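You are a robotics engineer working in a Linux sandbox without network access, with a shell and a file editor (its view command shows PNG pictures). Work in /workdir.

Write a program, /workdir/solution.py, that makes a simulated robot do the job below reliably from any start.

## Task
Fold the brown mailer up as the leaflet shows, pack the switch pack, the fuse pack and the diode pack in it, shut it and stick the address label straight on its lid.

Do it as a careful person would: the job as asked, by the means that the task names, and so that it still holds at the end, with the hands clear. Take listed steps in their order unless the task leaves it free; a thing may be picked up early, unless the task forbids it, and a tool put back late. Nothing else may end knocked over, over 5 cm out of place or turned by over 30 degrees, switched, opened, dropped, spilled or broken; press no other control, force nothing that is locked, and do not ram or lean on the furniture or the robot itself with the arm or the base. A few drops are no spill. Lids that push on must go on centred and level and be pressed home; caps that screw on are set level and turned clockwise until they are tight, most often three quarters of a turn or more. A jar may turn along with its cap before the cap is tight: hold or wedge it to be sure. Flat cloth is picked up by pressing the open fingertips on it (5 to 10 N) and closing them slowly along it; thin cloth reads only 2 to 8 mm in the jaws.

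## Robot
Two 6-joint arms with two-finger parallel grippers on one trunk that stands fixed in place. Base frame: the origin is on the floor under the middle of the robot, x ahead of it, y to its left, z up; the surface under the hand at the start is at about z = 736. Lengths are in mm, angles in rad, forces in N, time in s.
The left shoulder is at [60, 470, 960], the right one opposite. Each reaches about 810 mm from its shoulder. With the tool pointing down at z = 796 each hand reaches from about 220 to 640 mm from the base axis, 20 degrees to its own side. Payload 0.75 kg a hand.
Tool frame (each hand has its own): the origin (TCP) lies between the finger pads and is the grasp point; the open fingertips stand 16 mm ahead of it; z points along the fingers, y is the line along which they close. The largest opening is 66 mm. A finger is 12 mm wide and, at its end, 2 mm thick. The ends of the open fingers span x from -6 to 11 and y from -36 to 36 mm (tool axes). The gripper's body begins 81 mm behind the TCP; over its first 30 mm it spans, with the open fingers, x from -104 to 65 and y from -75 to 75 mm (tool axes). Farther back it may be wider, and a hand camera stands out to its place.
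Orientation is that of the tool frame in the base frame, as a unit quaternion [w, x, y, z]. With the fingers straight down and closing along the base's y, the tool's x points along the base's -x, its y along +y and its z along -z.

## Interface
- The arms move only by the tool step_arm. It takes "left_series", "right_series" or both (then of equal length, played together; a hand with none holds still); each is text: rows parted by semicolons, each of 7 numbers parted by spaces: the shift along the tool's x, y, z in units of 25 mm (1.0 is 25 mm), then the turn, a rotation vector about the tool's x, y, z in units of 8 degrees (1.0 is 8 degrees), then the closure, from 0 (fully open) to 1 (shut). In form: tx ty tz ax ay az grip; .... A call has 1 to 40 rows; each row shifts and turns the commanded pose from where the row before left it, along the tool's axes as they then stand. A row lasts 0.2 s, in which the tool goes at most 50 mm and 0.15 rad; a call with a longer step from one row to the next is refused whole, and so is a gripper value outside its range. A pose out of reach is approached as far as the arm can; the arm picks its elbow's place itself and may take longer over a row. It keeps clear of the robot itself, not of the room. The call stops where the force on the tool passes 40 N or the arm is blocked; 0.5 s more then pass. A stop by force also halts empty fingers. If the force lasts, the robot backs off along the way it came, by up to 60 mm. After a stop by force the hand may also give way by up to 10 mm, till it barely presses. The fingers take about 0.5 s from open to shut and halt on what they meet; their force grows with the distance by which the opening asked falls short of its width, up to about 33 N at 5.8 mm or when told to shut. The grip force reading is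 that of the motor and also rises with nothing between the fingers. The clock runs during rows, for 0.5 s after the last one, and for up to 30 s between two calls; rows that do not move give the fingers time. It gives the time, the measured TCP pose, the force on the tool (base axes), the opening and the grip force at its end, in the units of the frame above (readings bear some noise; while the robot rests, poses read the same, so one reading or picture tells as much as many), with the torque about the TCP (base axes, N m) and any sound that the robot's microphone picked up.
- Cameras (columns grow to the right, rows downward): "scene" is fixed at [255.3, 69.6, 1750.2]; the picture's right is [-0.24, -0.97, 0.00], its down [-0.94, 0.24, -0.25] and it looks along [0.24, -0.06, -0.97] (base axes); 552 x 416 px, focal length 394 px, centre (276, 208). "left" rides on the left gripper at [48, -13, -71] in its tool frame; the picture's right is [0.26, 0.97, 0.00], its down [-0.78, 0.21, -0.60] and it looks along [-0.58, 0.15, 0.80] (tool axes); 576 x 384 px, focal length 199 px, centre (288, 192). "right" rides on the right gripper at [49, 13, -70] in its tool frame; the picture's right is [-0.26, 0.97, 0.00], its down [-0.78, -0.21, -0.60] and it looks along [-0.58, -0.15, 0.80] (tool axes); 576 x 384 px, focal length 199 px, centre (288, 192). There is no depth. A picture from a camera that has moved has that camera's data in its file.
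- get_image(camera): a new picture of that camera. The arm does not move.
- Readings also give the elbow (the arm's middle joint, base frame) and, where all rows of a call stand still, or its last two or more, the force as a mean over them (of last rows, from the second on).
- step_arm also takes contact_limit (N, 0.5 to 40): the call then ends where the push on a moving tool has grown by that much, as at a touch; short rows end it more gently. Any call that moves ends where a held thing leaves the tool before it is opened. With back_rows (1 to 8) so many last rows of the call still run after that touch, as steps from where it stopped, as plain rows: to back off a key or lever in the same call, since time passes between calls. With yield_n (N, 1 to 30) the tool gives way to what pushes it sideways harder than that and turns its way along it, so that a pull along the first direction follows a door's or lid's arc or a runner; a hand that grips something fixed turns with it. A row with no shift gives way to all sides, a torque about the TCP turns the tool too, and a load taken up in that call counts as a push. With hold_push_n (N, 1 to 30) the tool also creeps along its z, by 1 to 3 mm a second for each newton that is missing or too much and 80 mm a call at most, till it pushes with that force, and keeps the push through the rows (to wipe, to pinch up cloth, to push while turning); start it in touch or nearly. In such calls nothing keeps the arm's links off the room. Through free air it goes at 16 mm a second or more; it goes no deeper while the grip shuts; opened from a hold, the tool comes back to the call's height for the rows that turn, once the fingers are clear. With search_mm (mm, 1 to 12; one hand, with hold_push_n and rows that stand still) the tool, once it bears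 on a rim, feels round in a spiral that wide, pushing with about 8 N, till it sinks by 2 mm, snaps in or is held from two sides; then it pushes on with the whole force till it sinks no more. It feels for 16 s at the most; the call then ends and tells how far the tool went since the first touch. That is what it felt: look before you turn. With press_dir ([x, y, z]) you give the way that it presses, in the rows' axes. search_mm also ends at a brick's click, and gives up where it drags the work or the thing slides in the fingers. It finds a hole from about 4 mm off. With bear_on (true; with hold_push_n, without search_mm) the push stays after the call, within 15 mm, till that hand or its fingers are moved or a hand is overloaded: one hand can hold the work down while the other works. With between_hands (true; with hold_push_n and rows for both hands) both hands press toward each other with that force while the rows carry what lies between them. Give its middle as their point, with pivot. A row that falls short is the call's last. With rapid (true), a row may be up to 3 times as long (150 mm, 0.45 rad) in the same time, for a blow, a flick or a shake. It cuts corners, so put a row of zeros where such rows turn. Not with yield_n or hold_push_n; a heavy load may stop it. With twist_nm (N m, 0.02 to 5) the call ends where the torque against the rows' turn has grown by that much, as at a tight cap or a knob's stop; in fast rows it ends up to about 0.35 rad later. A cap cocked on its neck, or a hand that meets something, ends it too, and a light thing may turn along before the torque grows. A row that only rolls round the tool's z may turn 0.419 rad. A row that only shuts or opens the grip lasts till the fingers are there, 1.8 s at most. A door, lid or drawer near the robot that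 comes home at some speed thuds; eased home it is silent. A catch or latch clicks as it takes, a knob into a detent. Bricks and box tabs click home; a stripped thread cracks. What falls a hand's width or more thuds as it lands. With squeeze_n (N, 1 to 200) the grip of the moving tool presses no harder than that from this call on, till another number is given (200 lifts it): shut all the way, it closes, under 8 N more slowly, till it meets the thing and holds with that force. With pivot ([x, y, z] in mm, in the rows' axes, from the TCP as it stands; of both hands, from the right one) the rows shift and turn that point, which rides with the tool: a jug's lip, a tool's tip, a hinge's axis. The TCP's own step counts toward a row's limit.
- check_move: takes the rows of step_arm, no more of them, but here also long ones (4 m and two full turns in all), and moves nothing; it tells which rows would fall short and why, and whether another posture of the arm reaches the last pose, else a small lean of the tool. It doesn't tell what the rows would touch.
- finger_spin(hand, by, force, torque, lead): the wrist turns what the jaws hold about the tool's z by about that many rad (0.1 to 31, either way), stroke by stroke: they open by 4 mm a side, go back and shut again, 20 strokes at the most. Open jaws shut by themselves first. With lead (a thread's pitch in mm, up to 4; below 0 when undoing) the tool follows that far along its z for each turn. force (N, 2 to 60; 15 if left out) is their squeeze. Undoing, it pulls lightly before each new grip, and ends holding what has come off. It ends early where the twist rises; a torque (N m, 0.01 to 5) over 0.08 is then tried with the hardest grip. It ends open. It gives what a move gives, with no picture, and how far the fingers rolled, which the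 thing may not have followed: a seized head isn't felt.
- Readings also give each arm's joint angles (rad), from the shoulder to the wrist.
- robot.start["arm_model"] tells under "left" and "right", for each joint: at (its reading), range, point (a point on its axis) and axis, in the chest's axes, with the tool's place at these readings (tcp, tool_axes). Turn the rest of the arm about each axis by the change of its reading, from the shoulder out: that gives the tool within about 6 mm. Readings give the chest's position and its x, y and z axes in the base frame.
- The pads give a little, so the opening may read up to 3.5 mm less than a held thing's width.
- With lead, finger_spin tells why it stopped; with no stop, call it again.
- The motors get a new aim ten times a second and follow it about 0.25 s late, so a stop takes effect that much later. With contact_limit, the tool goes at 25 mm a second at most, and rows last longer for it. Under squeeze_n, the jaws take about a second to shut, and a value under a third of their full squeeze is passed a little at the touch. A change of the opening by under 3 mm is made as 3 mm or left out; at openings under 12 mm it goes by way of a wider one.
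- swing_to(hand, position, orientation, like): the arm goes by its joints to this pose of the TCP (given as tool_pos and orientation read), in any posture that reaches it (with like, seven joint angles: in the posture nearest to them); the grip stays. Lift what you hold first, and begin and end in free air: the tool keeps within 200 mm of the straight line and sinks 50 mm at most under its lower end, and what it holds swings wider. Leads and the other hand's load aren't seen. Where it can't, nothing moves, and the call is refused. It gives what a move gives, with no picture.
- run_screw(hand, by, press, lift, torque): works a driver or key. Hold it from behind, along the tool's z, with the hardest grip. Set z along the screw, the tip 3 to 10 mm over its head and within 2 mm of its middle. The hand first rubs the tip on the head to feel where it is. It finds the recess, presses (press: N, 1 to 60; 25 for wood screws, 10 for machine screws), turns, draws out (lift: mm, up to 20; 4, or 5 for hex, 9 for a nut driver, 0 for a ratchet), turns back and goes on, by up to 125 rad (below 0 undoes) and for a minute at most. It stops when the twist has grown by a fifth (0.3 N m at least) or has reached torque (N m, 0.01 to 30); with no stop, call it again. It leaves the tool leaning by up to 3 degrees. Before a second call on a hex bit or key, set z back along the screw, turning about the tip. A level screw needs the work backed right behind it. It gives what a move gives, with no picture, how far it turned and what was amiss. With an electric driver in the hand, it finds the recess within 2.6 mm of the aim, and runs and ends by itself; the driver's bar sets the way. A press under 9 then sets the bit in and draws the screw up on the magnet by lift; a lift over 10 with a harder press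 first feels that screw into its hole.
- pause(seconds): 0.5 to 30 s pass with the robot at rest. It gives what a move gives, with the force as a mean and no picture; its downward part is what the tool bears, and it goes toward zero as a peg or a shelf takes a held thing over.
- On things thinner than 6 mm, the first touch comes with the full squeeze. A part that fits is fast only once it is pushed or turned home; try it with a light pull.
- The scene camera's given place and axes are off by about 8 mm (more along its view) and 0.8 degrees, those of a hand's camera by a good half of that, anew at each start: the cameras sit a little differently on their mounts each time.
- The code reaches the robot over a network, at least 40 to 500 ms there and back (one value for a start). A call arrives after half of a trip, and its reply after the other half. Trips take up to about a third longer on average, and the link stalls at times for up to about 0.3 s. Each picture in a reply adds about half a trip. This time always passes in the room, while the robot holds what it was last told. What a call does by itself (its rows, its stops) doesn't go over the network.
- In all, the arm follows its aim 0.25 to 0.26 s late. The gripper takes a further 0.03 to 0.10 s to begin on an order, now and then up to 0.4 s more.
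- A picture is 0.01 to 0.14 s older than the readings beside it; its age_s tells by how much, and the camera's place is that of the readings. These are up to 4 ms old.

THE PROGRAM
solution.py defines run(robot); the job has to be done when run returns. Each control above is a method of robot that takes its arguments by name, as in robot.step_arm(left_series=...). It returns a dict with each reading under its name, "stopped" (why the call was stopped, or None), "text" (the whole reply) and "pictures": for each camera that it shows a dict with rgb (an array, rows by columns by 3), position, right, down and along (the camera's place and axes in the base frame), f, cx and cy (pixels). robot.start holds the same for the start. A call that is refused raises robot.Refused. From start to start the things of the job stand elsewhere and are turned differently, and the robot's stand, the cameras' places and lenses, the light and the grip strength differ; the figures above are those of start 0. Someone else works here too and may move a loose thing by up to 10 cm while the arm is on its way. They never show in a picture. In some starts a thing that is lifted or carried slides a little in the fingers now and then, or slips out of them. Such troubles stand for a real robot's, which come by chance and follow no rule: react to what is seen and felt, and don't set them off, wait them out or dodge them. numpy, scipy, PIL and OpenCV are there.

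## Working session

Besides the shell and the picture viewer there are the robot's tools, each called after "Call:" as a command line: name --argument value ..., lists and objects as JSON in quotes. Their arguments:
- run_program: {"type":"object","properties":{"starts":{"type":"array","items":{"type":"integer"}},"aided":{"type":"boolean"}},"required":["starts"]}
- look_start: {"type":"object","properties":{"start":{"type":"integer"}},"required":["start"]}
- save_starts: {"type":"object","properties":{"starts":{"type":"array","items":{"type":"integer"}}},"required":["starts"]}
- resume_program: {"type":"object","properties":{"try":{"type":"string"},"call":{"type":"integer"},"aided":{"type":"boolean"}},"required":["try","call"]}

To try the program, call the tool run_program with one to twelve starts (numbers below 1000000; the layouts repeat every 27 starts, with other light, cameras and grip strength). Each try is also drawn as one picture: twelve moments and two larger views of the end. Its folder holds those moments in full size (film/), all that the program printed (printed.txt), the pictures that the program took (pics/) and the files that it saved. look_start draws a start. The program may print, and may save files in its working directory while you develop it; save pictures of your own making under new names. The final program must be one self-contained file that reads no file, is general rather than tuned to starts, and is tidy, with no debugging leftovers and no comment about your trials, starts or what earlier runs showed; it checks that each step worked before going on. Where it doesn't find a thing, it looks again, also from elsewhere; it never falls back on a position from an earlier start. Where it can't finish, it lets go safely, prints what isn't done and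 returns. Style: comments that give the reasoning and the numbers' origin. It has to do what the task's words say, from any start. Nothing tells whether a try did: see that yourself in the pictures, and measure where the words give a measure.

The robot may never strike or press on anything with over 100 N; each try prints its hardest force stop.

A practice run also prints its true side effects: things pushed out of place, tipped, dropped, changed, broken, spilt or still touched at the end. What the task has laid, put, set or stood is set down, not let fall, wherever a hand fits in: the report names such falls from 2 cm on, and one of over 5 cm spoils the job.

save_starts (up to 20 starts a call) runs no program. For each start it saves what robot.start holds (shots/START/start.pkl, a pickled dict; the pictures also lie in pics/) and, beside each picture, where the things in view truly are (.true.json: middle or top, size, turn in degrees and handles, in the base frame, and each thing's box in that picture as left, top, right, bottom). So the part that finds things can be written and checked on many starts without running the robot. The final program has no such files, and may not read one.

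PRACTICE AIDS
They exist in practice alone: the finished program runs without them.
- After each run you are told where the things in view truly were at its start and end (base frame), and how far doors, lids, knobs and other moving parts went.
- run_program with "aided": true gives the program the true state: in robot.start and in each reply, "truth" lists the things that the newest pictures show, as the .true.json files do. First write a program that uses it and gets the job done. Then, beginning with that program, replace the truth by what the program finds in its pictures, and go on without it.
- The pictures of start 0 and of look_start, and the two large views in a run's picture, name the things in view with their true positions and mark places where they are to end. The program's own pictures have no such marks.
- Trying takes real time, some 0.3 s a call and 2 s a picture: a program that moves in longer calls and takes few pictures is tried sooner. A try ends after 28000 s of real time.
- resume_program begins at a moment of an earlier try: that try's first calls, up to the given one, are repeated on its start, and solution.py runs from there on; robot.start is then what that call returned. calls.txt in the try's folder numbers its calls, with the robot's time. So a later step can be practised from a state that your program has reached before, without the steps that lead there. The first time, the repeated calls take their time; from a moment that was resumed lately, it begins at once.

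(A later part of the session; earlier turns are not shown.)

```bash
cd /workdir && cat src/20_mailer.py src/45_shape.py
```

```text
# ---------------------------------------------------------------------------
# The mailer
# ---------------------------------------------------------------------------
# Its frame lies on the table under the middle of the bottom, with x along the
# long side and y toward the lid.  The outlines are the die-cut shape of the
# flat blank in that frame.  Hinges lie halfway up the card, and their angles
# count from flat (0) toward the finished box (90).

CARD = 3.0
MID = CARD / 2
BOX_HEIGHT = 65.0
SIDES, ENDS = {'right': 1, 'left': -1}, {'back': 1, 'front': -1}


def opposite(side):
    return 'left' if side == 'right' else 'right'


def side_panels(side):
    return [f'{side} {part}' for part in ('outer wall', 'wall top', 'inner wall')]


def ears_of(side):
    return [f'{side} {end} ear' for end in ENDS]


def held_by(side):
    """The hinges that stand square once this side is home."""
    return [*side_panels(side), *ears_of(side), 'back wall', 'front wall']


Panel = namedtuple('Panel', 'parent hinge outward outline')


def mirrored(half):
    return half + [(-x, y) for x, y in half[::-1] if x]


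def die_cut():
    panels = {}

    def add(name, parent, hinge, outward, outline, flip=(1, 1)):
        outline = np.array(outline, float) * flip
        if cv2.contourArea(outline.astype(np.float32), True) < 0:
            outline = outline[::-1]
        panels[name] = Panel(parent, np.r_[np.multiply(hinge, flip), MID],
                             np.r_[np.multiply(outward, flip), 0.0], outline)

    # The bottom's angle is how far the mailer is tipped up about its back edge.
    add('bottom', None, (0, 51.5), (0, -1), mirrored([(83.2, -51.5), (83.2, 51.5)]))
    add('front wall', 'bottom', (0, -51.5), (0, -1),
        mirrored([(0, -103.3), (7.5, -106.2), (11.3, -114.3), (80, -114.3), (80, -51.5)]))
    add('back wall', 'bottom', (0, 51.5), (0, 1), mirrored([(80, 51.5), (80, 114.5)]))
    add('lid', 'back wall', (0, 114.5), (0, 1), mirrored([(72.3, 114.5), (72.3, 213.8)]))
    add('tuck', 'lid', (0, 213.8), (0, 1),
        mirrored([(67.5, 213.8), (67.5, 251), (64.9, 261), (57.5, 268.3), (47.5, 271)]))
    for side, sx in SIDES.items():
        for end, sy in ENDS.items():
            add(f'{side} {end} ear', f'{end} wall', (80, 83), (1, 0),
                [(80, 54.8), (124.5, 54.8), (127.5, 58), (127.5, 96.5), (102.5, 111.2), (80, 112.5)], (sx, sy))
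        add(f'{side} outer wall', 'bottom', (83.2, 0), (1, 0),
            [(83.2, -53), (146.4, -53), (146.4, 53), (83.2, 53)], (sx, 1))
        add(f'{side} wall top', f'{side} outer wall', (146.4, 0), (1, 0),
            [(146.4, -49.5), (153, -49.5), (153, 49.5), (146.4, 49.5)], (sx, 1))
        add(f'{side} inner wall', f'{side} wall top', (153, 0), (1, 0),
            [(153, -49), (215, -46), (215, 46), (153, 49)], (sx, 1))
        add(f'{side} wing', 'lid', (72.3, 163), (1, 0),
            [(72.3, 116.9), (88, 121.3), (98, 127), (112.3, 140.6), (125.9, 159.4), (125.9, 188.9),
             (72.3, 208.3)], (sx, 1))
    return panels


PANELS = die_cut()
NAMES = list(PANELS)


def hinge_axis(name):
    return np.cross(PANELS[name].outward, Z)


def carried_by(name):
    """The panel and all that hang on it."""
    return [name] + [n for child in NAMES if PANELS[child].parent == name for n in carried_by(child)]


def edge_samples(spacing=4.0):
    """Points along every panel's outline: their panel, place and outward normal."""
    rows = []
    for index, panel in enumerate(PANELS.values()):
        for a, b in zip(panel.outline, np.roll(panel.outline, -1, 0)):
            count = int(norm(b - a) / spacing)
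            along = unit(b - a)
            rows += [[index, *(a + (b - a) * (k + 1) / (count + 1)), MID, along[1], -along[0], 0]
                     for k in range(count)]
    rows = np.array(rows)
    return rows[:, 0].astype(int), rows[:, 1:4], rows[:, 4:]


def panel_chart(scale=2, reach=280):
    """A function that tells which panel a point of the flat blank is on (-1: none)."""
    chart = np.zeros((2 * reach * scale,) * 2, np.uint8)
    for index, panel in enumerate(PANELS.values()):
        cv2.fillPoly(chart, [np.rint((panel.outline + reach) * scale).astype(np.int32)], index + 1)

    def lookup(points):
        cell = np.clip(np.rint((points[..., :2] + reach) * scale), 0, len(chart) - 1).astype(int)
        return chart[cell[..., 1], cell[..., 0]].astype(int) - 1
    return lookup


def hull_sides(outline):
    """The outward normals of a convex hull's sides, and a point on each."""
    hull = cv2.convexHull(outline.astype(np.float32))[:, 0]
    hull = np.c_[hull, np.zeros(len(hull))]
    return unit(np.cross(np.roll(hull, -1, 0) - hull, Z)), hull


EDGE_PANEL, EDGE_POINT, EDGE_NORMAL = edge_samples()
panel_at = panel_chart()
# The hinge that an edge lies on (-1: none).  It bears the name of the later of its two panels.
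EDGE_HINGE = np.array([max(own, beyond) if beyond >= 0 else -1
                       for own, beyond in zip(EDGE_PANEL, panel_at(EDGE_POINT + 0.8 * EDGE_NORMAL))])
PANEL_SIDES = {name: hull_sides(panel.outline) for name, panel in PANELS.items()}


class Mailer:
    """Where the mailer lies and how far each of its hinges is bent."""

    def __init__(self, pose=np.eye(4), angles=None):
        self.pose = pose
        self.angles = {**dict.fromkeys(NAMES, 0.0), **(angles or {})}
        self.frame = {None: pose}
        for name, panel in PANELS.items():
            self.frame[name] = self.frame[panel.parent] @ turn(hinge_axis(name), self.angles[name], panel.hinge)
        self.frames = np.array([self.frame[name] for name in NAMES])

    def at(self, pose):
        return Mailer(pose, self.angles)

    def bent(self, angles):
        return Mailer(self.pose, {**self.angles, **dict(angles)})

    def slope(self, name):
        """The sum of the hinges' angles from the bottom out to this panel."""
        return self.angles[name] + self.slope(PANELS[name].parent) if name else 0.0

    def locked(self, side):
        """Whether this side's wall is rolled in all the way."""
        return self.slope(f'{side} inner wall') > 255

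    @property
    def shut(self):
        return self.slope('lid') > 176

    def corners(self, name):
        outline = PANELS[name].outline
        return apply(self.frame[name], np.c_[outline, np.full(len(outline), MID)])

    def cast(self, eye, points):
        """For rays from the eye through the points: the first panel hit (-1: none)
        and how far behind the point that is."""
        back = inverse(self.frames)
        start = apply(back, eye)[:, None]
        ray = (points - eye) @ self.frames[:, :3, :3]
        share = (MID - start[..., 2]) / np.where(abs(ray[..., 2]) < 1e-9, 1e-9, ray[..., 2])
        hit = panel_at(start + share[..., None] * ray) == np.arange(len(NAMES))[:, None]
        share = np.where(hit & (share > 0), share, np.inf)
        first = share.min(0)
        return np.where(first < np.inf, share.argmin(0), -1), (first - 1) * norm(points - eye)

    def distance(self, points, names=NAMES):
        """From each point to the nearest of these panels; it comes out a little short off their corners."""
        flat = np.ascontiguousarray(points.reshape(-1, 3).T, np.float32)
        nearest = np.full(flat.shape[1], np.inf, np.float32)
        for name in names:
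            normals, corners = PANEL_SIDES[name]
            normals = rotate(self.frame[name], np.vstack([Z, normals]))
            offsets = dot(normals, apply(self.frame[name], np.vstack([MID * Z, corners])))
            beyond = np.float32(normals) @ flat - np.float32(offsets)[:, None]
            nearest = np.minimum(nearest, np.maximum(abs(beyond[0]) - MID, 0) ** 2 + beyond[1:].max(0, initial=0) ** 2)
        return np.sqrt(nearest).reshape(points.shape[:-1])
# ---------------------------------------------------------------------------
# Reading the mailer's shape
# ---------------------------------------------------------------------------

def fit_mailer(views, mailer, hinges=(), reaches=(8, 5, 3, 2)):
    """Refine where the mailer lies, and the angles of these hinges, from its outline in the views.
    Each camera may give a little, by what calibration leaves."""
    own = 3 + len(hinges)
    sigma = np.r_[0.1, 20, 20, np.full(len(hinges), 0.02), np.tile(np.repeat([0.003, 0.8], 3), len(views))]
    drift = np.zeros(len(sigma))
    for reach in reaches:
        rows, offsets = [], []
        for k, view in enumerate(views):
            edges, offset = outline_offsets(view, mailer, reach)
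            row = np.zeros((len(offset), len(sigma)))
            row[:, :3] = edge_wrenches(edges, mailer.pose)[:, 2:5]
            for column, name in enumerate(hinges, 3):
                lever = edge_wrenches(edges, mailer.frame[name] @ shift(PANELS[name].hinge))[:, :3] @ hinge_axis(name)
                row[:, column] = lever * np.isin(NAMES, carried_by(name))[edges.panel]
            row[:, own + 6 * k:own + 6 * k + 6] = -edge_wrenches(edges, view.pose)
            rows.append(row)
            offsets.append(offset)
        step, _ = robust_step(np.concatenate(rows), np.concatenate(offsets), reach / 5, np.diag(sigma ** -2), drift)
        drift += step
        mailer = mailer.at(mailer.pose @ nudge(np.r_[0, 0, step[:3], 0]))
        mailer = mailer.bent({name: mailer.angles[name] + by for name, by in zip(hinges, np.degrees(step[3:]))})
        for view, twist in zip(views, step[own:].reshape(-1, 6)):
            view.pose = view.pose @ nudge(twist)
    return mailer


def likeness(views, mailer):
    """How well the views bear this shape out, as a log-likelihood ratio.  A cut edge or a fold
    in sight speaks for it if the picture has an edge along it, also between card and card,
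    and against it if not.  Where there is neither card nor table, something hides the mailer."""
    sharp = np.array([*mailer.angles.values(), 90])[EDGE_HINGE] > 30
    frames = mailer.frames[EDGE_PANEL[sharp]]
    points, out = apply(frames, EDGE_POINT[sharp]), rotate(frames, EDGE_NORMAL[sharp])
    onward, total = points + np.cross(frames[:, :3, 2], out), 0.0
    for view in views:
        pixels = view.project(points)
        shown = (mailer.cast(view.eye, points - out)[1] > -3) & (abs(pixels - view.centre) < view.centre - 3).all(1)
        pixels = pixels[shown]
        u, v = unit(view.project(onward[shown]) - pixels).T
        here, *beside = sample(view.features, pixels + np.multiply.outer([0, 4, -4], np.c_[v, -u]))
        (card, table), (rr, rd, dd) = sum(beside).T[:2], here.T[2:]
        along = np.maximum(rr * u * u + 2 * rd * u * v + dd * v * v, 1e-8)
        across = np.maximum(rr + dd - along, 1e-8)
        # A slope of 3 % a pixel is as common on true edges within the card as off them; on its outline, 5 %.
        strength = np.where(card > 1.5, np.clip(across / 0.03 ** 2, 0.03, 5), np.clip(across / 0.05 ** 2, 0.03, 1.5))
        evidence = 0.9 * np.log(strength) + 0.4 * np.log(np.clip(across / along / 4, 0.12, 6))
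        evidence = np.where(card > 0.5, evidence, np.minimum(evidence, 0) * (table > 0.5))
        # Edges that coincide in the picture count once.
        _, cell, crowd = np.unique(pixels // 4 @ [1, 1000], return_inverse=True, return_counts=True)
        total += (evidence / crowd[cell]).sum()
    return total


# The ways in which the shape is varied: one hinge turns, alone or
# with the next one turning so that its panel keeps its slope.
BENDS = [{name: 1} for name in NAMES if not name.endswith('inner wall')]
BENDS += [{'bottom': 1, 'back wall': 1}, {'back wall': 1, 'lid': -1}, {'lid': 1, 'tuck': -1}]
BENDS += [{f'{side} outer wall': 1, f'{side} wall top': -1} for side in SIDES]
BENDS.sort(key=lambda bend: NAMES.index(next(iter(bend))))
# The likeness that it takes to believe that a hinge has moved far although no hand was meant to move it.
SURPRISE = 70.0
ANY_ANGLE = 190


def varied(mailer, bend, by):
    """The mailer bent by this angle, or None if it could not rest so."""
    angles = {name: angle + by * bend.get(name, 0) for name, angle in mailer.angles.items()}
    # A side's top is too narrow to be seen by itself.  Of its two creases the outer one gives first.
    for _, top, inner in map(side_panels, SIDES):
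        both = angles[top] + angles[inner]
        angles[top], angles[inner] = min(both, 90), max(both - 90, 0)
    # Only a flap that is off the table can have been bent backward.
    backward = ('ear', 'wing') if mailer.angles['back wall'] > 60 else ()
    if all((-50 if name.endswith(backward) else -8) < angle < 112 for name, angle in angles.items()):
        if -1 < angles['bottom'] < min(angles['back wall'] + 3, 70):
            return mailer.bent(angles)
    return None


def read_hinges(views, mailer, worked, others=(), doubt=0):
    """Try the hinges that were worked on over their whole range, and the others within the doubt of where they are."""
    for bend in BENDS:
        if set(bend) <= {*worked, *others}:
            reach, price = (ANY_ANGLE, 0.1) if next(iter(bend)) in worked else (doubt, 1.0)
            trials = [(by, varied(mailer, bend, by) if by else mailer) for by in np.arange(-reach, reach + 1, 2.5)]
            slack = 4 if creased(mailer, bend) else 0.1
            mailer = max((likeness(views, trial) - price * min(SURPRISE, by ** 2 / slack), by, trial)
                         for by, trial in trials if trial)[2]
    return mailer


def creased(mailer, names):
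    """Those of the hinges that are not simply flat.  Once it is raised, the lid bends under its weight."""
    raised = mailer.angles['back wall'] > 60
    return [name for name in names if abs(mailer.angles[name]) > 8 or (name == 'lid' and raised)]


def read_mailer(views, guesses, worked=(), others=(), doubt=0):
    """Where the mailer is and what shape it has, starting from each guess.  Also gives its likeness.
    The first view is the scene camera's.  The views are left with the poses that fit best."""
    cameras = [view.pose for view in views]

    def fitted(mailer):
        for view, camera in zip(views, cameras):
            view.pose = camera
        return fit_mailer(views, mailer, creased(mailer, [*worked, *others]))

    def best(mailers):
        return fitted(max(map(fitted, mailers), key=partial(likeness, views)))

    def located(mailer):
        # The silhouette can mislead where an arm hides much of it, so the old place is tried as well.
        _, found = search(views[0], mailer, 130, yaw_of(mailer.pose) + np.arange(-45, 46, 3))
        return best(fit_mailer([copy.copy(views[0])], start, (), (5, 3, 2)) for start in (mailer, found))

    mailer = best(read_hinges(views, located(guess), worked) for guess in guesses)
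    mailer = fitted(read_hinges(views, mailer, worked, others, doubt))
    return mailer, likeness(views, mailer)
```

```bash
cd /workdir && cat src/70_folding.py src/90_job.py
```

```text
# ---------------------------------------------------------------------------
# The folds
# ---------------------------------------------------------------------------

def on_card(xs, ys):
    return [(sign * x, y, CARD) for sign in BOTH for x in xs for y in ys]


def out_of_line(across, limit):
    """A push that is far to one side of the hold spins the blank or twists it up."""
    return lambda a, b: np.where(abs((a - b) @ across) < 1.4 * limit, ((a - b) @ across / limit) ** 4, np.inf)


def tip_up(shape):
    """With the back wall held down, all that lies before it is one long lever.
    Once that crease is broken, the blank is a seesaw."""
    if shape.angles['back wall'] > shape.angles['bottom'] + 15:
        spots = spots_on('lid', (40, 80), (-30, 0, 30), CARD)
        return Task([rocking(shape, 'lid', spots, {'bottom': shape.angles['back wall']}, 0)])
    spots = on_card((15, 45, 70), (74, 90)) + on_card((95, 112), [74])
    first, last = ({'bottom': angle, 'back wall': angle, 'front wall': 8} for angle in (32, 92))
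    return Task([raising(shape, 'front wall', (-68, -48, -25, 25, 48, 68), first, 1.8, 9, [last]),
                 pressing(shape, spots, [last], -23 * Z - 4 * Y, (22, 32, 43, 56))], out_of_line(X, 45))


# A crease springs back by nearly half, so a wall is folded until its ears meet the sides, and held there.
WALL_CREASE = 138


def fold_front_wall(shape):
    """Take the front wall while the blank is tipped up, set the bottom down and bend the wall against the table."""
    name = 'front wall'
    goals = {'bottom': 0, name: max(shape.slope(name), 55)}, {name: WALL_CREASE}, {name: 88}
    spots = spots_on(name, 42, (-55, -28, 28, 55), MID)
    return Task([pinching(shape, name, spots, goals, 12, carried_by('back wall'))])


def lay_down(shape):
    return Task([rocking(shape, 'bottom', on_card((60, 110, 140), (0, -30)), {'bottom': 0}, 0)])


def fold_back_wall(shape):
    """The finger starts high on the lid and slides toward its hinge, so as not to break that one.
    It keeps 25 mm from the tuck flap's sides, as the blank turns a little about the other hand."""
    ways = all_ways(spots_on('lid', (85, 110, 135), (-42, -25, 25, 42)), np.arange(30, 151, 15), (15, 22, 30, 42),
                    UPPER_ROLLS, follows=(20, 36, 52, 68))
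    ways = ways._replace(cost=(ways.spot[:, 1] - ways.spot[:, 1].min()) / 25)
    stroke = sweeping(shape, 'lid', ways, 'back wall', WALL_CREASE + 5, 20, 85, ['front wall'], slide_to=35, force=3)
    holder = pressing(shape, on_card([140], (-25, 0, 25)), [{'back wall': a} for a in (120, 145)], 3 * Y - 20 * Z,
                      (32, 43, 54))
    return Task([stroke, holder], out_of_line(X, 90))


def holding_front(shape, side, places=(-28, -45, -62), slope=91, toward=0.0):
    """A pinch on the front wall, at one of these distances from its middle toward the side that is worked on."""
    spots = [(SIDES[side] * x, -94, MID) for x in places]
    return pinching(shape, 'front wall', spots, push=toward * SIDES[side] * X - 12 * Z, upright={'front wall': slope})


EAR_CREASE = 146


def fold_back_ear(shape, side):
    """The wing stands over this ear, so the hand comes from the side and soon ducks in front of the wing.
    It pushes low down, where it hardly bends the wall."""
    name, sx = f'{side} back ear', SIDES[side]
    ways = all_ways([(118 * sx, 69, 0)], 90 - sx * np.array([60, 70, 80, 90]), (35, 40, 45, 50, 56), ALL_ROUND,
                    follows=(15, 25, 35, 45))
    return Task([sweeping(shape, name, ways, name, EAR_CREASE, 10, 82, [name], haste=2.7, variants=[{'back wall': 92}]),
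                 holding_front(shape, side)])


def fold_front_ear(shape, side):
    """This ear is open from above, so the flank of the fingers can push its top edge round."""
    name = f'{side} front ear'
    ways = all_ways([(114 * SIDES[side], -104.5, 0)], ALL_ROUND[::2], (66, 78), ALL_ROUND[::2])
    upright = shape.bent({'front wall': 91})
    return Task([sweeping(upright, name, ways, name, EAR_CREASE, 6, 84, [name, f'{side} back ear'], heel=16),
                 holding_front(shape, side)])


def side_angles(side, *angles):
    return dict(zip(side_panels(side), angles))


def crease_top(shape, side):
    """Of the two creases at a side's top, the outer one has to be the softer, or the tab stays above its slot.
    It is broken while the front ear still sticks out and keeps the outer wall flat."""
    _, top, inner = side_panels(side)
    return Task([scooping(shape, inner, SIDES[side] * np.array([20, 30]), top, 152, 75),
                 holding_front(shape, side, (20, 35, -20), 85, 2)], lift=TIPPING)


def holding_back(shape, side):
    """A pinch on the far wing, which keeps the back wall upright."""
    wing = f'{opposite(side)} wing'
    return pinching(shape, wing, spots_on(wing, 30, SIDES[side] * np.array([4, 14]), MID), push=-5 * Z,
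                    upright={'back wall': 87, 'lid': shape.angles['lid'] + 2})


ROLL = (((0, 133, 0), 37, 9, 60), ((22, 117, 0), 36, 13, 56), ((45, 96, 0), 35, 15, 50), ((70, 76, 0), 38, 15, 46),
        ((90, 74, 0), 44, 15, 50), ((90, 82, 0), 62, 17, 50), ((90, 92, 14), 78, 22, 50), ((90, 92, 38), 90, 31, 45),
        ((90, 92, 58), 90, 43, 34), ((90, 85, 80), 90, 48, 23), ((90, 90, 90), 88, 48, 10))


def roll_side(shape, side):
    """The ears fit under a side's top only while the walls are upright, and the back wall sinks under the lid's weight.
    So the first side is only set up at first, and rolled in when the other hand is free to hold that wall."""
    angle = shape.angles[f'{side} outer wall']
    flat, first = angle < 22, not shape.locked(opposite(side))
    if flat:
        stages = ROLL[:5] + ROLL[3:1:-1] if first else ROLL
    else:
        stages = ((np.clip(angle - 10, 18, 40), 110, 0), 36, 13, 60), *ROLL[2:]
    holder = holding_back(shape, side) if first and not flat else holding_front(shape, side, (-20, -35, -50), 86, 2)
    return Task([rolling(holder.keys[2].shape, side_panels(side), range(-28, 29, 4), stages), holder],
                lift=TIPPING * flat)


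def press_side(shape, side):
    """Ears on walls that lean outward prop a side's top up, so that its tabs stay short of home."""
    return Task([bearing_down(shape, f'{side} inner wall', 22)])


def fold_wing(shape, side):
    """A wing goes into the box only if it stands square, and for that it has to be doubled right over."""
    name = f'{side} wing'
    ways = astride(name, spots_on(name, 40, [SIDES[side] * -12]), SIDES[side] * np.arange(0, 51, 10), [40], finger=1)
    # Until the finger pushes along the lid, that gives way, and the box tips a little; 20 degrees stand for both.
    goals = {name: shape.angles[name] + 14, 'lid': 20}, {name: 100, 'lid': 14}, {name: 160, 'lid': shape.angles['lid']}
    return Task([doubling(shape, name, ways, goals, 3.0), holding_front(shape, side, (20, -28, -55), 89)])


def holding_top(shape, lid_angles=(30, 60, 80, 90)):
    """Hold the box down by a side's top.  The hand comes from outside, and its tip must
    not overhang the inner wall, along which a wing comes down at 74 from the middle."""
    tops = [(sx * 81.5, y, 66.5) for sx in BOTH for y in (-36, -15, 10)]
    holder = pressing(shape, tops, [{'lid': angle} for angle in lid_angles], -14 * Z, (32, 43, 54))
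    spots, axes = holder.ways.spot, holder.ways.axes
    overhang = 79 - abs(spots[:, 0]) + np.ptp(TIP_X) * abs(axes[:, 0, 0])
    holder.ways.cost[:] += 0.3 * np.maximum(overhang, 0) ** 2
    return holder.keeping((axes[:, 0, 2] * spots[:, 0] < -35) & (overhang < 3.5))


def crease_tuck(shape):
    """The tuck flap is only started, which needs no second hand; the rest is done against the lid's unbroken hinge.
    After a failed try that cannot be relied on, so the flap is then creased in full."""
    spots = spots_on('tuck', 36, (-30, 0, 30), MID)
    if shape.angles['tuck'] < 15:
        return Task([pinching(shape, 'tuck', spots, ({'tuck': 100}, {'tuck': 55}), 2)])
    goals = {'lid': -40, 'tuck': 110}, {'tuck': 136}, {'lid': -12, 'tuck': 80}
    return Task([pinching(shape, 'tuck', spots, goals, 8), holding_top(shape)])


def shut_lid(shape):
    """Bent square, the tuck flap would come down on the front wall; it clears that from 107 degrees on.
    Fingertips that stick to the card instead of sliding bend it by 10 degrees less than planned."""
    lid, tuck = shape.angles['lid'], shape.angles['tuck']
    stages = [*np.linspace((lid, tuck), (lid, 130), 5), *np.linspace((lid, 130), (64, 130), 6)[1:]]
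    return Task([shutting(shape, stages), holding_top(shape)])


def reopen_lid(shape):
    """A tuck flap that has missed the box can be bent in again only with the lid upright."""
    spots = spots_on('tuck', flap_length('tuck'), (-30, 0, 30), CARD)
    ways = all_ways(spots, np.arange(-150, -29, 15), (10, 20, 30, 40), UPPER_ROLLS, follows=(0, -20, -40))
    ways = some(ways, ways.axes[:, 1, 2] > -ways.axes[:, 2, 2])  # flat enough to get under the flap's edge
    return Task([sweeping(shape, 'tuck', ways, 'lid', -30, 2, 20, ['tuck'], heel=24), holding_top(shape)])


def press_lid(shape):
    return Task([rocking(shape, 'lid', spots_on('lid', 85, (-30, 0, 30)), {'lid': 91, 'tuck': 89}, 20)])
# ---------------------------------------------------------------------------
# The job
# ---------------------------------------------------------------------------

# task(shape) is what the hands do, outcome the angles at which the hinges usually come to rest after it,
# done(shape) the test of success, and action how the step is carried out, unless it is a plain stroke.
Step = namedtuple('Step', 'name task outcome done action', defaults=[None])
TRIES = 6


def past(limits):
    """The test whether any of these hinges is bent by more than its limit."""
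    return lambda shape: any(shape.angles[name] > limit for name, limit in limits.items())


def tray_steps(latched, tries):
    ears = {name: 30 for name in NAMES if name.endswith('ear')}
    yield Step('tip the blank up', tip_up, {'bottom': 38, 'back wall': 38, 'front wall': 8},
               lambda shape: shape.slope('front wall') > 22)
    yield Step('fold the front wall', fold_front_wall, {'bottom': 0, 'front wall': 80},
               past({'front wall': 65, **ears}))
    yield Step('lay the blank down', lay_down, {'bottom': 0}, lambda shape: shape.angles['bottom'] < 10)
    yield Step('fold the back wall', fold_back_wall, {'back wall': 80, 'lid': 0}, past({'back wall': 68, **ears}))
    for side in SIDES:
        outer, top, inner = side_panels(side)
        back, front = (f'{side} {end} ear' for end in ENDS)
        yield Step(f'fold the {back}', partial(fold_back_ear, side=side), {back: 85}, past({back: 68, outer: 22}))
        yield Step(f'crease the {top}', partial(crease_top, side=side), {outer: 0, top: 80},
                   lambda shape, name=inner: shape.slope(name) > 62)
        yield Step(f'fold the {front}', partial(fold_front_ear, side=side), {front: 88}, past({front: 68, outer: 22}))
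        if side == 'right':
            yield Step(f'set the {side} side up', partial(roll_side, side=side), side_angles(side, 38, 84, 0),
                       past({outer: 22}))
        rolled = dict.fromkeys(held_by(side), 90)
        yield Step(f'roll the {side} side in', partial(roll_side, side=side), rolled, partial(Mailer.locked, side=side))
        # Tabs that have not clicked are either propped up above their slots or stuck on the bottom short of them.
        name = f'press the {side} side home'
        remedy = roll_side if tries[name] % 2 else press_side
        yield Step(name, partial(remedy, side=side), rolled, lambda shape, side=side: side in latched)


def lid_steps(reopened):
    for side in SIDES:
        wing = f'{side} wing'
        yield Step(f'fold the {wing}', partial(fold_wing, side=side), {wing: 93}, past({wing: 85, 'lid': 60}))
    yield Step('open the lid again', reopen_lid, {'lid': 10}, lambda shape: not 38 < shape.angles['lid'] <= 68)
    rest = 75 if reopened else 45
    yield Step('crease the tuck flap', crease_tuck, {'tuck': rest}, past({'tuck': 0.8 * rest, 'lid': 68}))
    yield Step('shut the lid', shut_lid, {'lid': 90, 'tuck': 90}, past({'lid': 68}))
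    yield Step('press the lid home', press_lid, {'lid': 90, 'tuck': 90}, lambda shape: shape.shut)


class Job(Packer):
    def __init__(self, robot):
        super().__init__(robot)
        self.tries = Counter()
        self.attempted = {}  # the outcome of a stroke that was begun and has not been seen to work

    def steps_left(self):
        steps = [Step('make room', None, {}, lambda shape: self.cleared, self.make_room),
                 *tray_steps(self.latched, self.tries), *map(self.packing, PACK_PLACES),
                 Step('centre the packs', None, {}, lambda shape: self.centred or self.tries['centre the packs'] > 3,
                      self.centre_packs),
                 *lid_steps(self.tries['open the lid again'] > 0),
                 Step('lay the label on', partial(self.errand, name='label'), {}, lambda shape: self.label is not None,
                      self.lay_label),
                 Step('press the label down', None, {}, lambda shape: 'label' in self.delivered, self.dab_label)]
        laden = any(arm.load for arm in self.rig.arms)
        return [step for step in steps if not step.done(self.mailer or Mailer()) and (step.action or not laden)]

    def packing(self, name):
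        return Step(f'pack the {name}', partial(self.errand, name=name), {}, lambda shape: name in self.delivered,
                    partial(self.deliver, name))

    def fold(self, step, following):
        def later(shape):
            for other in following:
                yield other.task(shape)
                shape = shape.bent(other.outcome)

        task = step.task(self.shape)
        for stroke in task.strokes:  # what has failed twice is tried in other ways
            stroke.ways.cost[:] += max(self.tries[step.name] - 2, 0) * self.random.uniform(-1, 1, len(stroke.ways.cost))
        # Neither the tipped blank nor the shut box is easy to move, so the step after these is provided for at once.
        parts = self.engage(task, later(self.shape.bent(step.outcome)), together=step.task in (tip_up, shut_lid))
        angles, self.attempted = self.mailer.angles, step.outcome
        self.perform(parts, task.lift)
        self.mailer = self.mailer.bent(angles)  # a wall that was held upright sinks back
        if self.inspect(step.outcome) < 0:
            raise Setback('the mailer does not look as expected')
        if not step.done(self.mailer):
            raise Setback('it has not worked')
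        self.attempted = {}

    def work(self):
        upset = False
        while steps := self.steps_left():
            step = steps[0]
            try:
                if upset:
                    self.recover(self.attempted)
                    self.attempted, upset = {}, False
                    continue
                self.count(step.name)
                if step.action:
                    step.action()
                else:
                    self.fold(step, [other for other in steps[1:] if other.task])
            except Setback as trouble:
                print(f'While trying to {step.name}: {trouble}.')
                if upset:
                    self.count('recover')
                upset = True

    def count(self, name):
        self.tries[name] += 1
        if self.tries[name] > TRIES:
            raise GiveUp(f'{TRIES} tries to {name} have failed')

    def set_up(self):
        """At the start the hands hang high above the table, so they can go straight to their parking places."""
        self.rig.move(*[Path(arm).through(joint_line(arm.q, PARKED[arm.name])) for arm in self.rig.arms])
        while True:
            self.count('calibrate')
            try:
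                return self.calibrate()
            except Setback as trouble:
                print(f'While calibrating: {trouble}.')
                if self.room:
                    self.get_clear()

    def finish(self):
        """Put back what is still in a hand, get clear and tell what is left undone."""
        try:
            self.put_back()
            if self.room:
                self.get_clear()
        except (Setback, GiveUp) as trouble:
            print(f'While finishing: {trouble}.')
        left = [step.name for step in self.steps_left()]
        print('Not done: ' + ', '.join(left) + '.' if left else 'The mailer is packed, shut and labelled.')
        if self.label is not None:
            print(f'The label is {abs(wrap(yaw_of(self.label), 180)):.0f} degrees off straight.')


def run(robot):
    job = Job(robot)
    try:
        job.set_up()
        job.work()
    except (Setback, GiveUp, robot.Refused) as trouble:
        print(f'Giving up: {trouble}.')
    finally:
        job.finish()
```

```bash
cd /workdir && cat src/50_room.py src/58_planning.py
```

```text
# ---------------------------------------------------------------------------
# The other things on the table
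# ---------------------------------------------------------------------------

PACKS = {'switch pack': (56.0, 40.0), 'fuse pack': (52.0, 32.0), 'diode pack': (58.0, 36.0)}
PACK_HEIGHT = 16.0
LABEL = (70.0, 46.0)
LABEL_HEIGHT = 75.5
# The label lies on its feeder's front edge; the feeder's middle is this far along the label's y.
FEEDER, FEEDER_BEHIND = (120.0, 120.0), 60.0

# How things look from above: rectangles round one middle, with colours divided by the table's.
WHITE = (1.6, 1.4, 1.25)
LOOKS = {name: [(size, colour), (np.multiply(size, (0.89, 0.74)), WHITE)] for (name, size), colour
         in zip(PACKS.items(), ((0.35, 0.6, 1.05), (1.5, 0.35, 0.27), (0.5, 0.9, 0.48)))}
LOOKS['label'] = [(LABEL, WHITE)]
ON_TABLE, ON_FEEDER, ON_CARD = (1.0, 1.0, 1.0), (0.5, 0.47, 0.45), (0.9, 0.62, 0.42)
SURE = 0.6  # a thing's picture correlates with its looks by more than this, and nothing else does
SURE_IN_BOX = 0.45  # there a pack has its neighbours in the picture too


def hues(rgb, brightness):
    """Two colour ratios and the brightness, with the given weight; all are 0 on the table."""
    red, green, blue = np.moveaxis(rgb, 2, 0)
    grey = rgb.mean(2)
    return np.dstack([(red - blue) / (grey + 0.1), (2 * green - red - blue) / (grey + 0.1), brightness * (grey - 1)])


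def spot(view, name, ground, near, spread, yaws, cell):
    """Find a pack or the label by its looks on a ground of this colour; near is at the height of its top.
    Gives the correlation and the pose of its top."""
    width, brightness = (100, 3.0) if name == 'label' else (80, 0.4)

    def draw(yaw, ticks):
        local = apply(turn(Z, -yaw), np.stack(np.meshgrid(ticks, ticks, [0.0]), -1)[:, :, 0])
        rgb = np.full(local.shape, ground)
        for size, colour in LOOKS[name]:
            inside = (np.divide(size, 2) - abs(local[..., :2])).min(-1)
            rgb += (colour - rgb) * np.clip(inside / cell + 0.5, 0, 1)[..., None]
        return hues(cv2.GaussianBlur(rgb, (0, 0), 0.8), brightness)

    return best_match(view, hues(view.rgb, brightness), draw, width, np.asarray(near), spread, yaws, cell,
                      cv2.TM_CCOEFF_NORMED)


def spot_loose(view, name, table_z):
    """The same anywhere on the table.  The label's feeder faces the robot."""
    if name in PACKS:
        return spot(view, name, ON_TABLE, (480, 0, table_z + PACK_HEIGHT), 390, range(0, 180, 10), 3)
    return spot(view, name, ON_FEEDER, (560, 100, table_z + LABEL_HEIGHT), 280, range(-175, 0, 5), 3)


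def spot_closely(view, name, ground, guess, spread=25.0, turns=24):
    """The same for a thing whose pose is roughly known; it need not lie level."""
    score, view = 0.0, copy.copy(view)
    for spread, yaws, cell in ((spread, range(-turns, turns + 1, 4), 2.0), (3.0, np.arange(-4, 4.1, 0.5), 0.7)):
        eye, view.pose = view.pose, inverse(guess) @ view.pose
        score, found = spot(view, name, ground, np.zeros(3), spread, yaws, cell)
        guess, view.pose = guess @ found, eye
    return score, guess


def fit_label(view, pose):
    """Fit the label's outline against the card.  That tells its turn to about half a degree, and how it droops."""
    corners = rectangle_corners(LABEL)
    points = np.linspace(corners, np.roll(corners, -1, 0), 24)[2:-2].reshape(-1, 3)
    along = np.cross(Z, np.trunc(points / (*np.divide(LABEL, 2), 1)))
    steps, drift = np.arange(-2, 2.1, 0.25), np.zeros(6)
    stiffness = np.diag(0.15 / np.r_[np.radians([3, 3, 30]), 30, 30, 1]) ** 2  # px of noise over the doubts
    for _ in range(4):
        point = apply(pose, points)
        pixel, normal, slope = view.edges(point, rotate(pose, along))
        blue = sample(view.rgb[..., 2], pixel[:, None] + normal[:, None] * steps[:, None])
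        fall = np.maximum(-np.gradient(blue, axis=1), 1e-4) ** 3
        on_card = sample(view.warmth, pixel + 3 * normal) > 0.45
        if on_card.mean() < 0.4:
            break
        offset = (fall @ steps / fall.sum(1))[on_card]
        # The white is overexposed, which pushes all edges outward alike.
        jacobian = edge_wrenches(Edges(None, point, pixel, normal, slope, None), pose)[on_card]
        step, _ = robust_step(jacobian, offset - np.median(offset), 0.2, stiffness, drift)
        pose, drift = pose @ nudge(step), drift + step
    return pose


def disc(radius):
    return cv2.getStructuringElement(cv2.MORPH_ELLIPSE, (2 * int(radius) + 1,) * 2)


def morph(mask, operation, radius):
    return cv2.morphologyEx(mask.astype(np.uint8), operation, disc(radius)) > 0


def rectangle_corners(size, z=0.0):
    return np.array([(-1, -1, 1), (1, -1, 1), (1, 1, 1), (-1, 1, 1)]) * [size[0] / 2, size[1] / 2, z]


class Room:
    """What hands and mailer have to keep clear of, as plan views with a height each.

    A thing's picture, cast on the table from the scene camera, covers its true
    footprint, so the plans err on the safe side."""

    CELL = 4.0
    XS, YS = np.arange(-200, 1200, CELL), np.arange(-1100, 1100, CELL)
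    # The robot's mounting plate ends at this x and z; a turret stands under each shoulder.
    PLATE_X, PLATE_Z, TURRET = 187.0, 833.0, 85.0
    nudging = False  # whether the mailer may push packs aside, for want of another way

    def __init__(self, view, mailer, found):
        self.table_z, label = mailer.pose[2, 3], found['label']
        self.places = np.stack(np.meshgrid(self.XS, self.YS, [self.table_z], indexing='ij'), -1)[:, :, 0]
        pixels = view.project(self.places)
        bare = (cv2.GaussianBlur(abs(view.warmth), (0, 0), 1) < 0.085) & view.table & (view.grey > 0.5)
        plate = self.places[..., 0] < self.PLATE_X
        bare = morph((sample(bare, pixels) > 0.5) & ~plate, cv2.MORPH_OPEN, 2)
        hull = cv2.convexHull(self.places[self.large(bare)][:, :2].astype(np.float32))
        hull = cv2.approxPolyDP(hull, 6, True)[:, 0]
        sides = np.roll(hull, -1, 0) - hull
        self.inward = -unit(sides[sides[:, 0].argmin()])  # along the table's left edge
        rightward = self.inward[::-1] * [1, -1]
        self.off_table = self.distances(self.polygon(hull))
        self.from_edge = self.distances(~self.polygon(hull))
        # The table goes on behind the leaflets and to the right of the picture.
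        top = self.polygon(np.concatenate([hull + a * self.inward + b * rightward
                                           for a in (0, 500) for b in (0, 500)]))
        known = [mailer.corners(name) for name in NAMES]
        known += [apply(found[name], rectangle_corners(size)) for name, size in PACKS.items()]
        feeder = np.concatenate([apply(label, rectangle_corners(FEEDER, z) + FEEDER_BEHIND * Y)
                                 for z in (0, -LABEL_HEIGHT)])
        known += [feeder, apply(label, rectangle_corners(LABEL))]
        known = np.any([self.polygon(view.ground(view.project(c), self.table_z)) for c in known], 0)
        things = morph(top & ~plate & ~morph(bare, cv2.MORPH_DILATE, 1) & ~morph(known, cv2.MORPH_DILATE, 3),
                       cv2.MORPH_OPEN, 3)
        depth = self.places[..., :2] @ self.inward - (hull @ self.inward).min()
        turrets = np.any([norm((self.places - s) * LEVEL) < self.TURRET for s in SHOULDER.values()], 0)
        # Small things are as low as the wooden block, large ones as the torch; the leaflets stand at the back.
        self.layers = {'things': (self.distances(things), self.table_z + 40),
                       'large things': (self.distances(self.large(things)), self.table_z + 82),
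                       'leaflets': (self.distances(self.large(things & (depth > 400))), self.table_z + 270),
                       'feeder': (self.distances(self.polygon(feeder)), label[2, 3]),
                       'label': (self.distances(self.polygon(apply(label, rectangle_corners(LABEL)))), label[2, 3]),
                       'plate': (self.distances(plate), self.PLATE_Z),
                       'turrets': (self.distances(turrets), 1000.0)}
        self.put_packs(found)

    def put_packs(self, poses, wanted=None):
        """The mailer keeps clear of all packs, the hands only of those that they are not after."""
        for layer, names in (('all packs', set(PACKS)), ('packs', set(PACKS) - {wanted})):
            plan = np.zeros(self.places.shape[:2], bool)
            for name in names & set(poses):
                plan |= self.polygon(apply(poses[name], rectangle_corners(PACKS[name])))
            self.layers[layer] = (self.distances(plan), self.table_z + PACK_HEIGHT)

    def polygon(self, points):
        """The plan of the points' convex hull."""
        cells = np.rint((points[:, :2] - [self.XS[0], self.YS[0]]) / self.CELL).astype(np.int32)
        plan = np.zeros(self.places.shape[:2], np.uint8)
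        return cv2.fillConvexPoly(plan, cv2.convexHull(cells[:, ::-1].copy()), 1) > 0

    def large(self, plan):
        """The plan's connected patches of more than 80 cm2."""
        labels, _ = ndimage.label(plan)
        return plan & (np.bincount(labels.ravel())[labels] * self.CELL ** 2 > 8000)

    def distances(self, plan):
        cells = cv2.distanceTransform((~plan).astype(np.uint8), cv2.DIST_L2, cv2.DIST_MASK_PRECISE)
        return np.minimum(cells, 1000) * np.float32(self.CELL)

    def cells(self, points):
        return tuple(np.clip((points[..., k] - ticks[0]) / self.CELL + 0.5, 0, len(ticks) - 1).astype(np.int32)
                     for k, ticks in enumerate((self.XS, self.YS)))

    def clearance(self, balls, layers=None):
        """The least gap between a set of balls and the things in the room."""
        plumb, nearest = self.cells(balls), np.inf
        # The leaflets lean back by 25 degrees; two thirds of that are counted on.
        slanted = self.cells(balls[..., :2] - 0.3 * (balls[..., 2:3] - self.table_z) * self.inward)
        for name in layers or self.layers.keys() - {'all packs'}:
            (distances, top), cells = self.layers[name], slanted if name == 'leaflets' else plumb
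            nearest = np.minimum(nearest, distances[cells] ** 2 + np.maximum(balls[..., 2] - top, 0) ** 2)
        return (np.sqrt(nearest) - balls[..., 3]).min(-1)

    def crowding(self, mailer, stations):
        """How badly the mailer, in its present shape, lies at these stations: from 0 (well) to 1 (not at all)."""
        rim = apply(mailer.at(np.eye(4)).frames[EDGE_PANEL], EDGE_POINT)[::3]
        rim = moved_balls(stations, np.c_[rim, np.zeros(len(rim))])
        raised = rim[:, rim[0, :, 2] > self.table_z + 25]
        corners = moved_balls(stations, np.c_[PANELS['bottom'].outline, np.zeros((4, 2))])
        tight = [(35 - self.clearance(rim, ('things', 'large things', 'feeder'))) / 30,
                 np.minimum((35 - self.clearance(rim, ['all packs'])) / 27, 0.9 if self.nudging else np.inf),
                 self.off_table[self.cells(corners)].max(1) / 45,
                 self.off_table[self.cells(rim)].max(1) / 400]
        if raised.size:
            tight.append((35 - self.clearance(raised, ('plate', 'label', 'leaflets'))) / 30)
        return np.max(tight, 0)
# ---------------------------------------------------------------------------
# Planning: which arm, which way, and where the mailer has to lie for it
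# ---------------------------------------------------------------------------
# A task is one stroke, or two for the two hands (the second mostly holds the
# mailer down).  A station is a pose of the mailer on the table.

# mismatch tells from the two hands' spots what it costs to use them together.
# lift is how far the holding hand raises its part of the mailer while the other gets underneath.
Task = namedtuple('Task', 'strokes mismatch lift', defaults=(lambda a, b: 0, 0))
# anchor is the frame in which the stroke is told, if that is not the mailer's.
Part = namedtuple('Part', 'arm stroke way anchor', defaults=[None])
# The crowding up to which a station is aimed at, and up to which it will do once the mailer has got near it.
ROOMY, CRAMPED = 0.95, 1.16


def no_nearer_than(distance):
    return lambda a, b: np.where(norm(a - b) > distance, 0, np.inf)


def way_costs(room, arm, stroke, stations):
    """How awkward each way of the stroke is for the arm, by station and way; inf if it cannot be done."""
    wrists = np.array([apply(key.tool, -HAND * Z) for key in stroke.keys], np.float32)
    shoulders = apply(inverse(stations), arm.shoulder).astype(np.float32)
    station, way = np.nonzero(np.all([norm(w - shoulders[:, None]) < 598 for w in wrists], 0))
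    strain, before = np.zeros(len(way)), None
    balls = SPARSE[4 * stroke.picking:]  # to pick a thing up, the fingers have to come near it
    for key in stroke.keys:
        tool = stations[station] @ key.tool[way]
        q = arm.solve(tool)
        tip = apply(tool, fingertip(stroke.ways.finger[way], key.gap))
        # Each of these is 1 at its limit and 0 where there is room to spare.
        tight = [1 - joint_margin(q) / 0.12,
                 (35 - room.clearance(moved_balls(tool, hand_balls(key.gap, balls)))) / 25,
                 (25 - trunk_gap(arm.shoulder, tool)) / 15,
                 (abs(q - (q if before is None else before)).max(-1) - 0.5) / 0.4,
                 (40 - room.from_edge[room.cells(tip)]) / 25 * (tip[:, 2] < room.table_z + 8) * (not stroke.picking)]
        strain = np.max([strain, *tight], 0)
        station, way, strain, before = (values[strain < 1] for values in (station, way, strain, q))
    costs = np.full((len(stations), len(stroke.ways.cost)), np.inf)
    # The arms were calibrated with the forearm rolled by up to 1.6 rad, and an arm that is
    # nearly straight has little say in how hard it pushes.
    costs[station, way] = (stroke.ways.cost[way] + 4 * strain ** 2 + 0.3 * before[:, 3] ** 2
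                           + 5 * np.maximum(0.9 - before[:, 2], 0) ** 2)
    if stroke.toll and len(way):
        station, way = np.unique(station), np.unique(way)
        costs[np.ix_(station, way)] += stroke.toll(arm, some(stroke.ways, way), stations[station])
    return costs


def least_costs(room, arm, stroke, stations):
    """The cost of the best way at each station, worked out in portions that take little memory."""
    portions = np.array_split(stations, 1 + len(stations) * len(stroke.ways.cost) // 50000)
    return np.concatenate([way_costs(room, arm, stroke, portion).min(1, initial=np.inf) for portion in portions])


def holding_costs(room, arm, stroke, track):
    """The same for keeping hold from the start of a track up to each of its poses.  No joint may flip on the way."""
    costs = way_costs(room, arm, stroke, track)
    costs[1:][abs(np.diff(arm.solve(track[:, None] @ stroke.keys[2].tool), axis=0)).max(-1) > 0.6] = np.inf
    return np.maximum.accumulate(costs)


def swept_balls(arm, stroke, ways, station):
    """The room that the arm takes in the course of each of these ways."""
    keys = stroke.keys[::-1][::1 + len(stroke.keys) // 8]
    return np.concatenate([arm.balls(arm.solve(station @ key.tool[ways]), key.gap, SPARSE) for key in keys], -2)


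def cheapest(costs, count):
    order = np.argsort(costs)[:count]
    return order[np.isfinite(costs[order])]


def pair_up(arms, task, costs, stations):
    """The cheapest ways that keep the arms clear of each other at all these stations.  Gives the cost and the parts."""
    strokes = task.strokes
    # A little chance in the short list keeps it from being all of one kind.
    ways = [cheapest(c + np.random.default_rng(0).uniform(0, 3, len(c)), 100) for c in costs]
    if not all(map(len, ways)):
        return np.inf, None
    if len(strokes) == 1:
        return costs[0].min(), [Part(arms[0], strokes[0], costs[0].argmin())]
    total = (costs[0][ways[0], None] + costs[1][ways[1]]
             + task.mismatch(strokes[0].ways.spot[ways[0], None], strokes[1].ways.spot[ways[1]]))
    first, second = ([swept_balls(*part, station).astype(np.float32) for station in stations]
                     for part in zip(arms, strokes, ways))
    best = (np.inf, None)
    for k, row in enumerate(total):
        worth = np.flatnonzero(row < best[0])
        if len(worth):
            apart = np.min([balls_apart(a[k], b[worth]) for a, b in zip(first, second)], 0)
            row = row[worth] + np.where(apart > 10, 4 * np.maximum((35 - apart) / 25, 0) ** 2, np.inf)
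            if row.min() < best[0]:
                best = (row.min(), list(map(Part, arms, strokes, (ways[0][k], ways[1][worth[row.argmin()]]))))
    return best


def has_room(room, task, stations, limit):
    """Whether the mailer can go through the task's shapes at these stations."""
    return np.all([room.crowding(key.shape, stations) < limit for key in task.strokes[0].keys[2::3]], 0)


def cast_task(room, arms, task, station):
    """Share a task out among the arms.  Gives the cost and the parts."""
    if not has_room(room, task, station[None], CRAMPED):
        return np.inf, None
    return min((pair_up(order, task, [way_costs(room, *part, station[None])[0] for part in zip(order, task.strokes)],
                        [station]) for order in (arms, arms[::-1])), key=lambda option: option[0])


def drag_spots(shape):
    """Where fingertips can press the mailer to drag it: on small panels that lie flat on the table, or on the
    shut box.  Also gives how far apart two of them have to be to turn it, and a spot near its centre of mass."""
    if shape.shut:
        return rectangle_corners((130, 72), BOX_HEIGHT), 140.0, BOX_HEIGHT * Z
    spots = [shape.corners(name).mean(0) * LEVEL + CARD * Z for name in NAMES
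             if shape.corners(name)[:, 2].max() < 6 and name.endswith(('ear', 'wing', 'er wall'))]
    return np.reshape(spots, (-1, 3)), 240.0, np.array([0, 80 if shape.angles['bottom'] > 5 else 25, CARD])


def hold_strain(room, arms, shape, stations):
    """Roughly how hard it is to shift and to turn the mailer at these stations: from 0 (easy) to 1 (impossible)."""
    towing = np.full(len(stations), np.inf)
    for count, stroke, arm in itertools.product((4, 24), handles(shape), arms[::-1]):
        dear = towing > 3
        towing[dear] = np.minimum(towing[dear], least_costs(room, arm, stroke.thinned(count), stations[dear]))
    spots, spread, _ = drag_spots(shape)
    there = apply(stations[:, None], spots)
    left, right = np.maximum([(norm((there - shoulder) * LEVEL) - 600) / 60 for shoulder in SHOULDER.values()],
                             np.maximum((45 - room.from_edge[room.cells(there)]) / 25, 0.25))
    a, b = np.nonzero(norm(spots - spots[:, None]) > spread)
    turning = np.minimum(np.clip(towing / 6 - 0.5, 0, 1), np.maximum(left[:, a], right[:, b]).min(1, initial=1))
    return np.minimum(turning, np.minimum(left, right).min(1, initial=1)), turning


class Stations:
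    """A grid of stations, and the shortest way to slide the mailer to each of them."""

    TICKS = np.arange(200, 621, 20.0), np.arange(-420, 161, 20.0), np.arange(0, 360, 10.0)
    LEVER = 2.5  # mm of sliding that a degree of turning counts as

    def __init__(self, room, arms, mailer, shunned=()):
        self.room, self.arms, self.start = room, arms, mailer.pose
        x, y, yaw = np.meshgrid(*self.TICKS, indexing='ij')
        self.poses = lying(x, y, room.table_z, yaw).reshape(-1, 4, 4)
        self.crowding = np.concatenate([room.crowding(mailer, part) for part in np.array_split(self.poses, 30)])
        free, strains = self.crowding < 1, np.ones((2, x.size))
        strains[:, free] = np.maximum(self.crowding[free],
                                      hold_strain(room, arms, mailer.at(np.eye(4)), self.poses[free]))
        for pose in shunned:
            strains[1, self.apart(self.poses, pose) < 36] = 1
        toll, turning_toll = np.where(strains < 1, 1 + 30 * strains ** 2, np.inf)
        self.crowding = strains[0]
        index = np.arange(x.size).reshape(x.shape)
        links = []
        for step in itertools.product((-1, 0, 1), repeat=3):
            a, b = index.ravel(), np.roll(index, step, (0, 1, 2)).ravel()
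            length = self.apart(self.poses[a], self.poses[b])
            tolls = np.maximum(turning_toll[a], turning_toll[b]) if step[2] else toll[b]
            links.append(np.c_[a, b, length * np.where(length > 0, tolls, 0)][length < 40])
        near = np.flatnonzero(self.apart(self.poses, self.start) < 36)
        lengths = self.apart(self.poses[near], self.start) + 1
        links.append(np.c_[np.full(len(near), x.size), near, lengths * toll[near]])
        a, b, length = np.concatenate(links).T
        use = np.isfinite(length) & (length > 0)
        graph = sparse.csr_matrix((length[use], (a[use].astype(int), b[use].astype(int))), (x.size + 1,) * 2)
        effort, self.previous = dijkstra(graph, indices=x.size, return_predecessors=True)
        self.effort = effort[:-1]

    @classmethod
    def apart(cls, a, b):
        return np.hypot(norm(a[..., :2, 3] - b[..., :2, 3]), cls.LEVER * wrap(yaw_of(a) - yaw_of(b)))

    @classmethod
    def in_steps(cls, track, step):
        return np.concatenate([track[:1]] + [between(a, b, np.linspace(0, 1, int(cls.apart(a, b) / step) + 2)[1:])
                                             for a, b in zip(track, track[1:])])

    def track(self, goal):
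        """The poses on the way from the start to a station."""
        if goal == len(self.poses):
            return self.start[None]
        return np.concatenate([self.track(self.previous[goal]), self.poses[[goal]]])

    def best_for(self, tasks, random, beyond):
        """A station beyond that distance which serves the first of the tasks and as many as possible of
        those after it, or None.  Mostly a sample of the stations and of the ways is enough to find one."""
        open_to = np.flatnonzero(np.isfinite(self.effort) & (self.apart(self.poses, self.start) >= beyond))
        for tasks, station_count, way_count in zip(itertools.tee(tasks), (1500, None), (60, 300)):
            rounds = self.short_lists(tasks, random.permutation(open_to)[:station_count], way_count)
            merits = {}
            for _, stations in rounds:
                for rank, station in enumerate(stations[:way_count]):
                    # Neighbours in rank are much alike, so once a station has passed, only a few more are tested.
                    if station not in merits and (rank ** 0.5 in range(8) or np.isinf([*merits.values()]).all()):
                        merits[station] = self.merit(station, [task for task, _ in rounds])
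            if np.isfinite([*merits.values()]).any() and (len(rounds[0][1]) > 10 or not station_count):
                return max(merits, key=merits.get)
        return None

    def own_costs(self, stations):
        return self.effort[stations] / 200 + 6 * self.crowding[stations] ** 2

    def short_lists(self, tasks, stations, way_count):
        """For each task, the cheapest stations that serve it and those before it, if each arm is taken by itself."""
        costs, rounds = self.own_costs(stations), []
        for task in tasks:
            alone = np.array([[least_costs(self.room, arm, stroke.thinned(way_count), self.poses[stations])
                               for stroke in task.strokes] for arm in self.arms])
            costs = costs + (alone[:, 0] + alone[::-1, 1:].sum(1)).min(0)
            keep = cheapest(costs, 10 * way_count)
            keep = keep[has_room(self.room, task, self.poses[stations[keep]], ROOMY)][:400] if len(keep) else keep
            if not len(keep):
                break
            stations, costs = stations[keep], costs[keep]
            rounds.append((task, stations))
        return rounds

    def merit(self, station, tasks):
        """What a station is worth for as many of the tasks as both arms together can do there."""
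        costs = (cast_task(self.room, self.arms, task, self.poses[station])[0] for task in tasks)
        gains = np.cumsum([9 - cost for cost in itertools.takewhile(np.isfinite, costs)])
        return max(gains, default=-np.inf) - self.own_costs(station)
```

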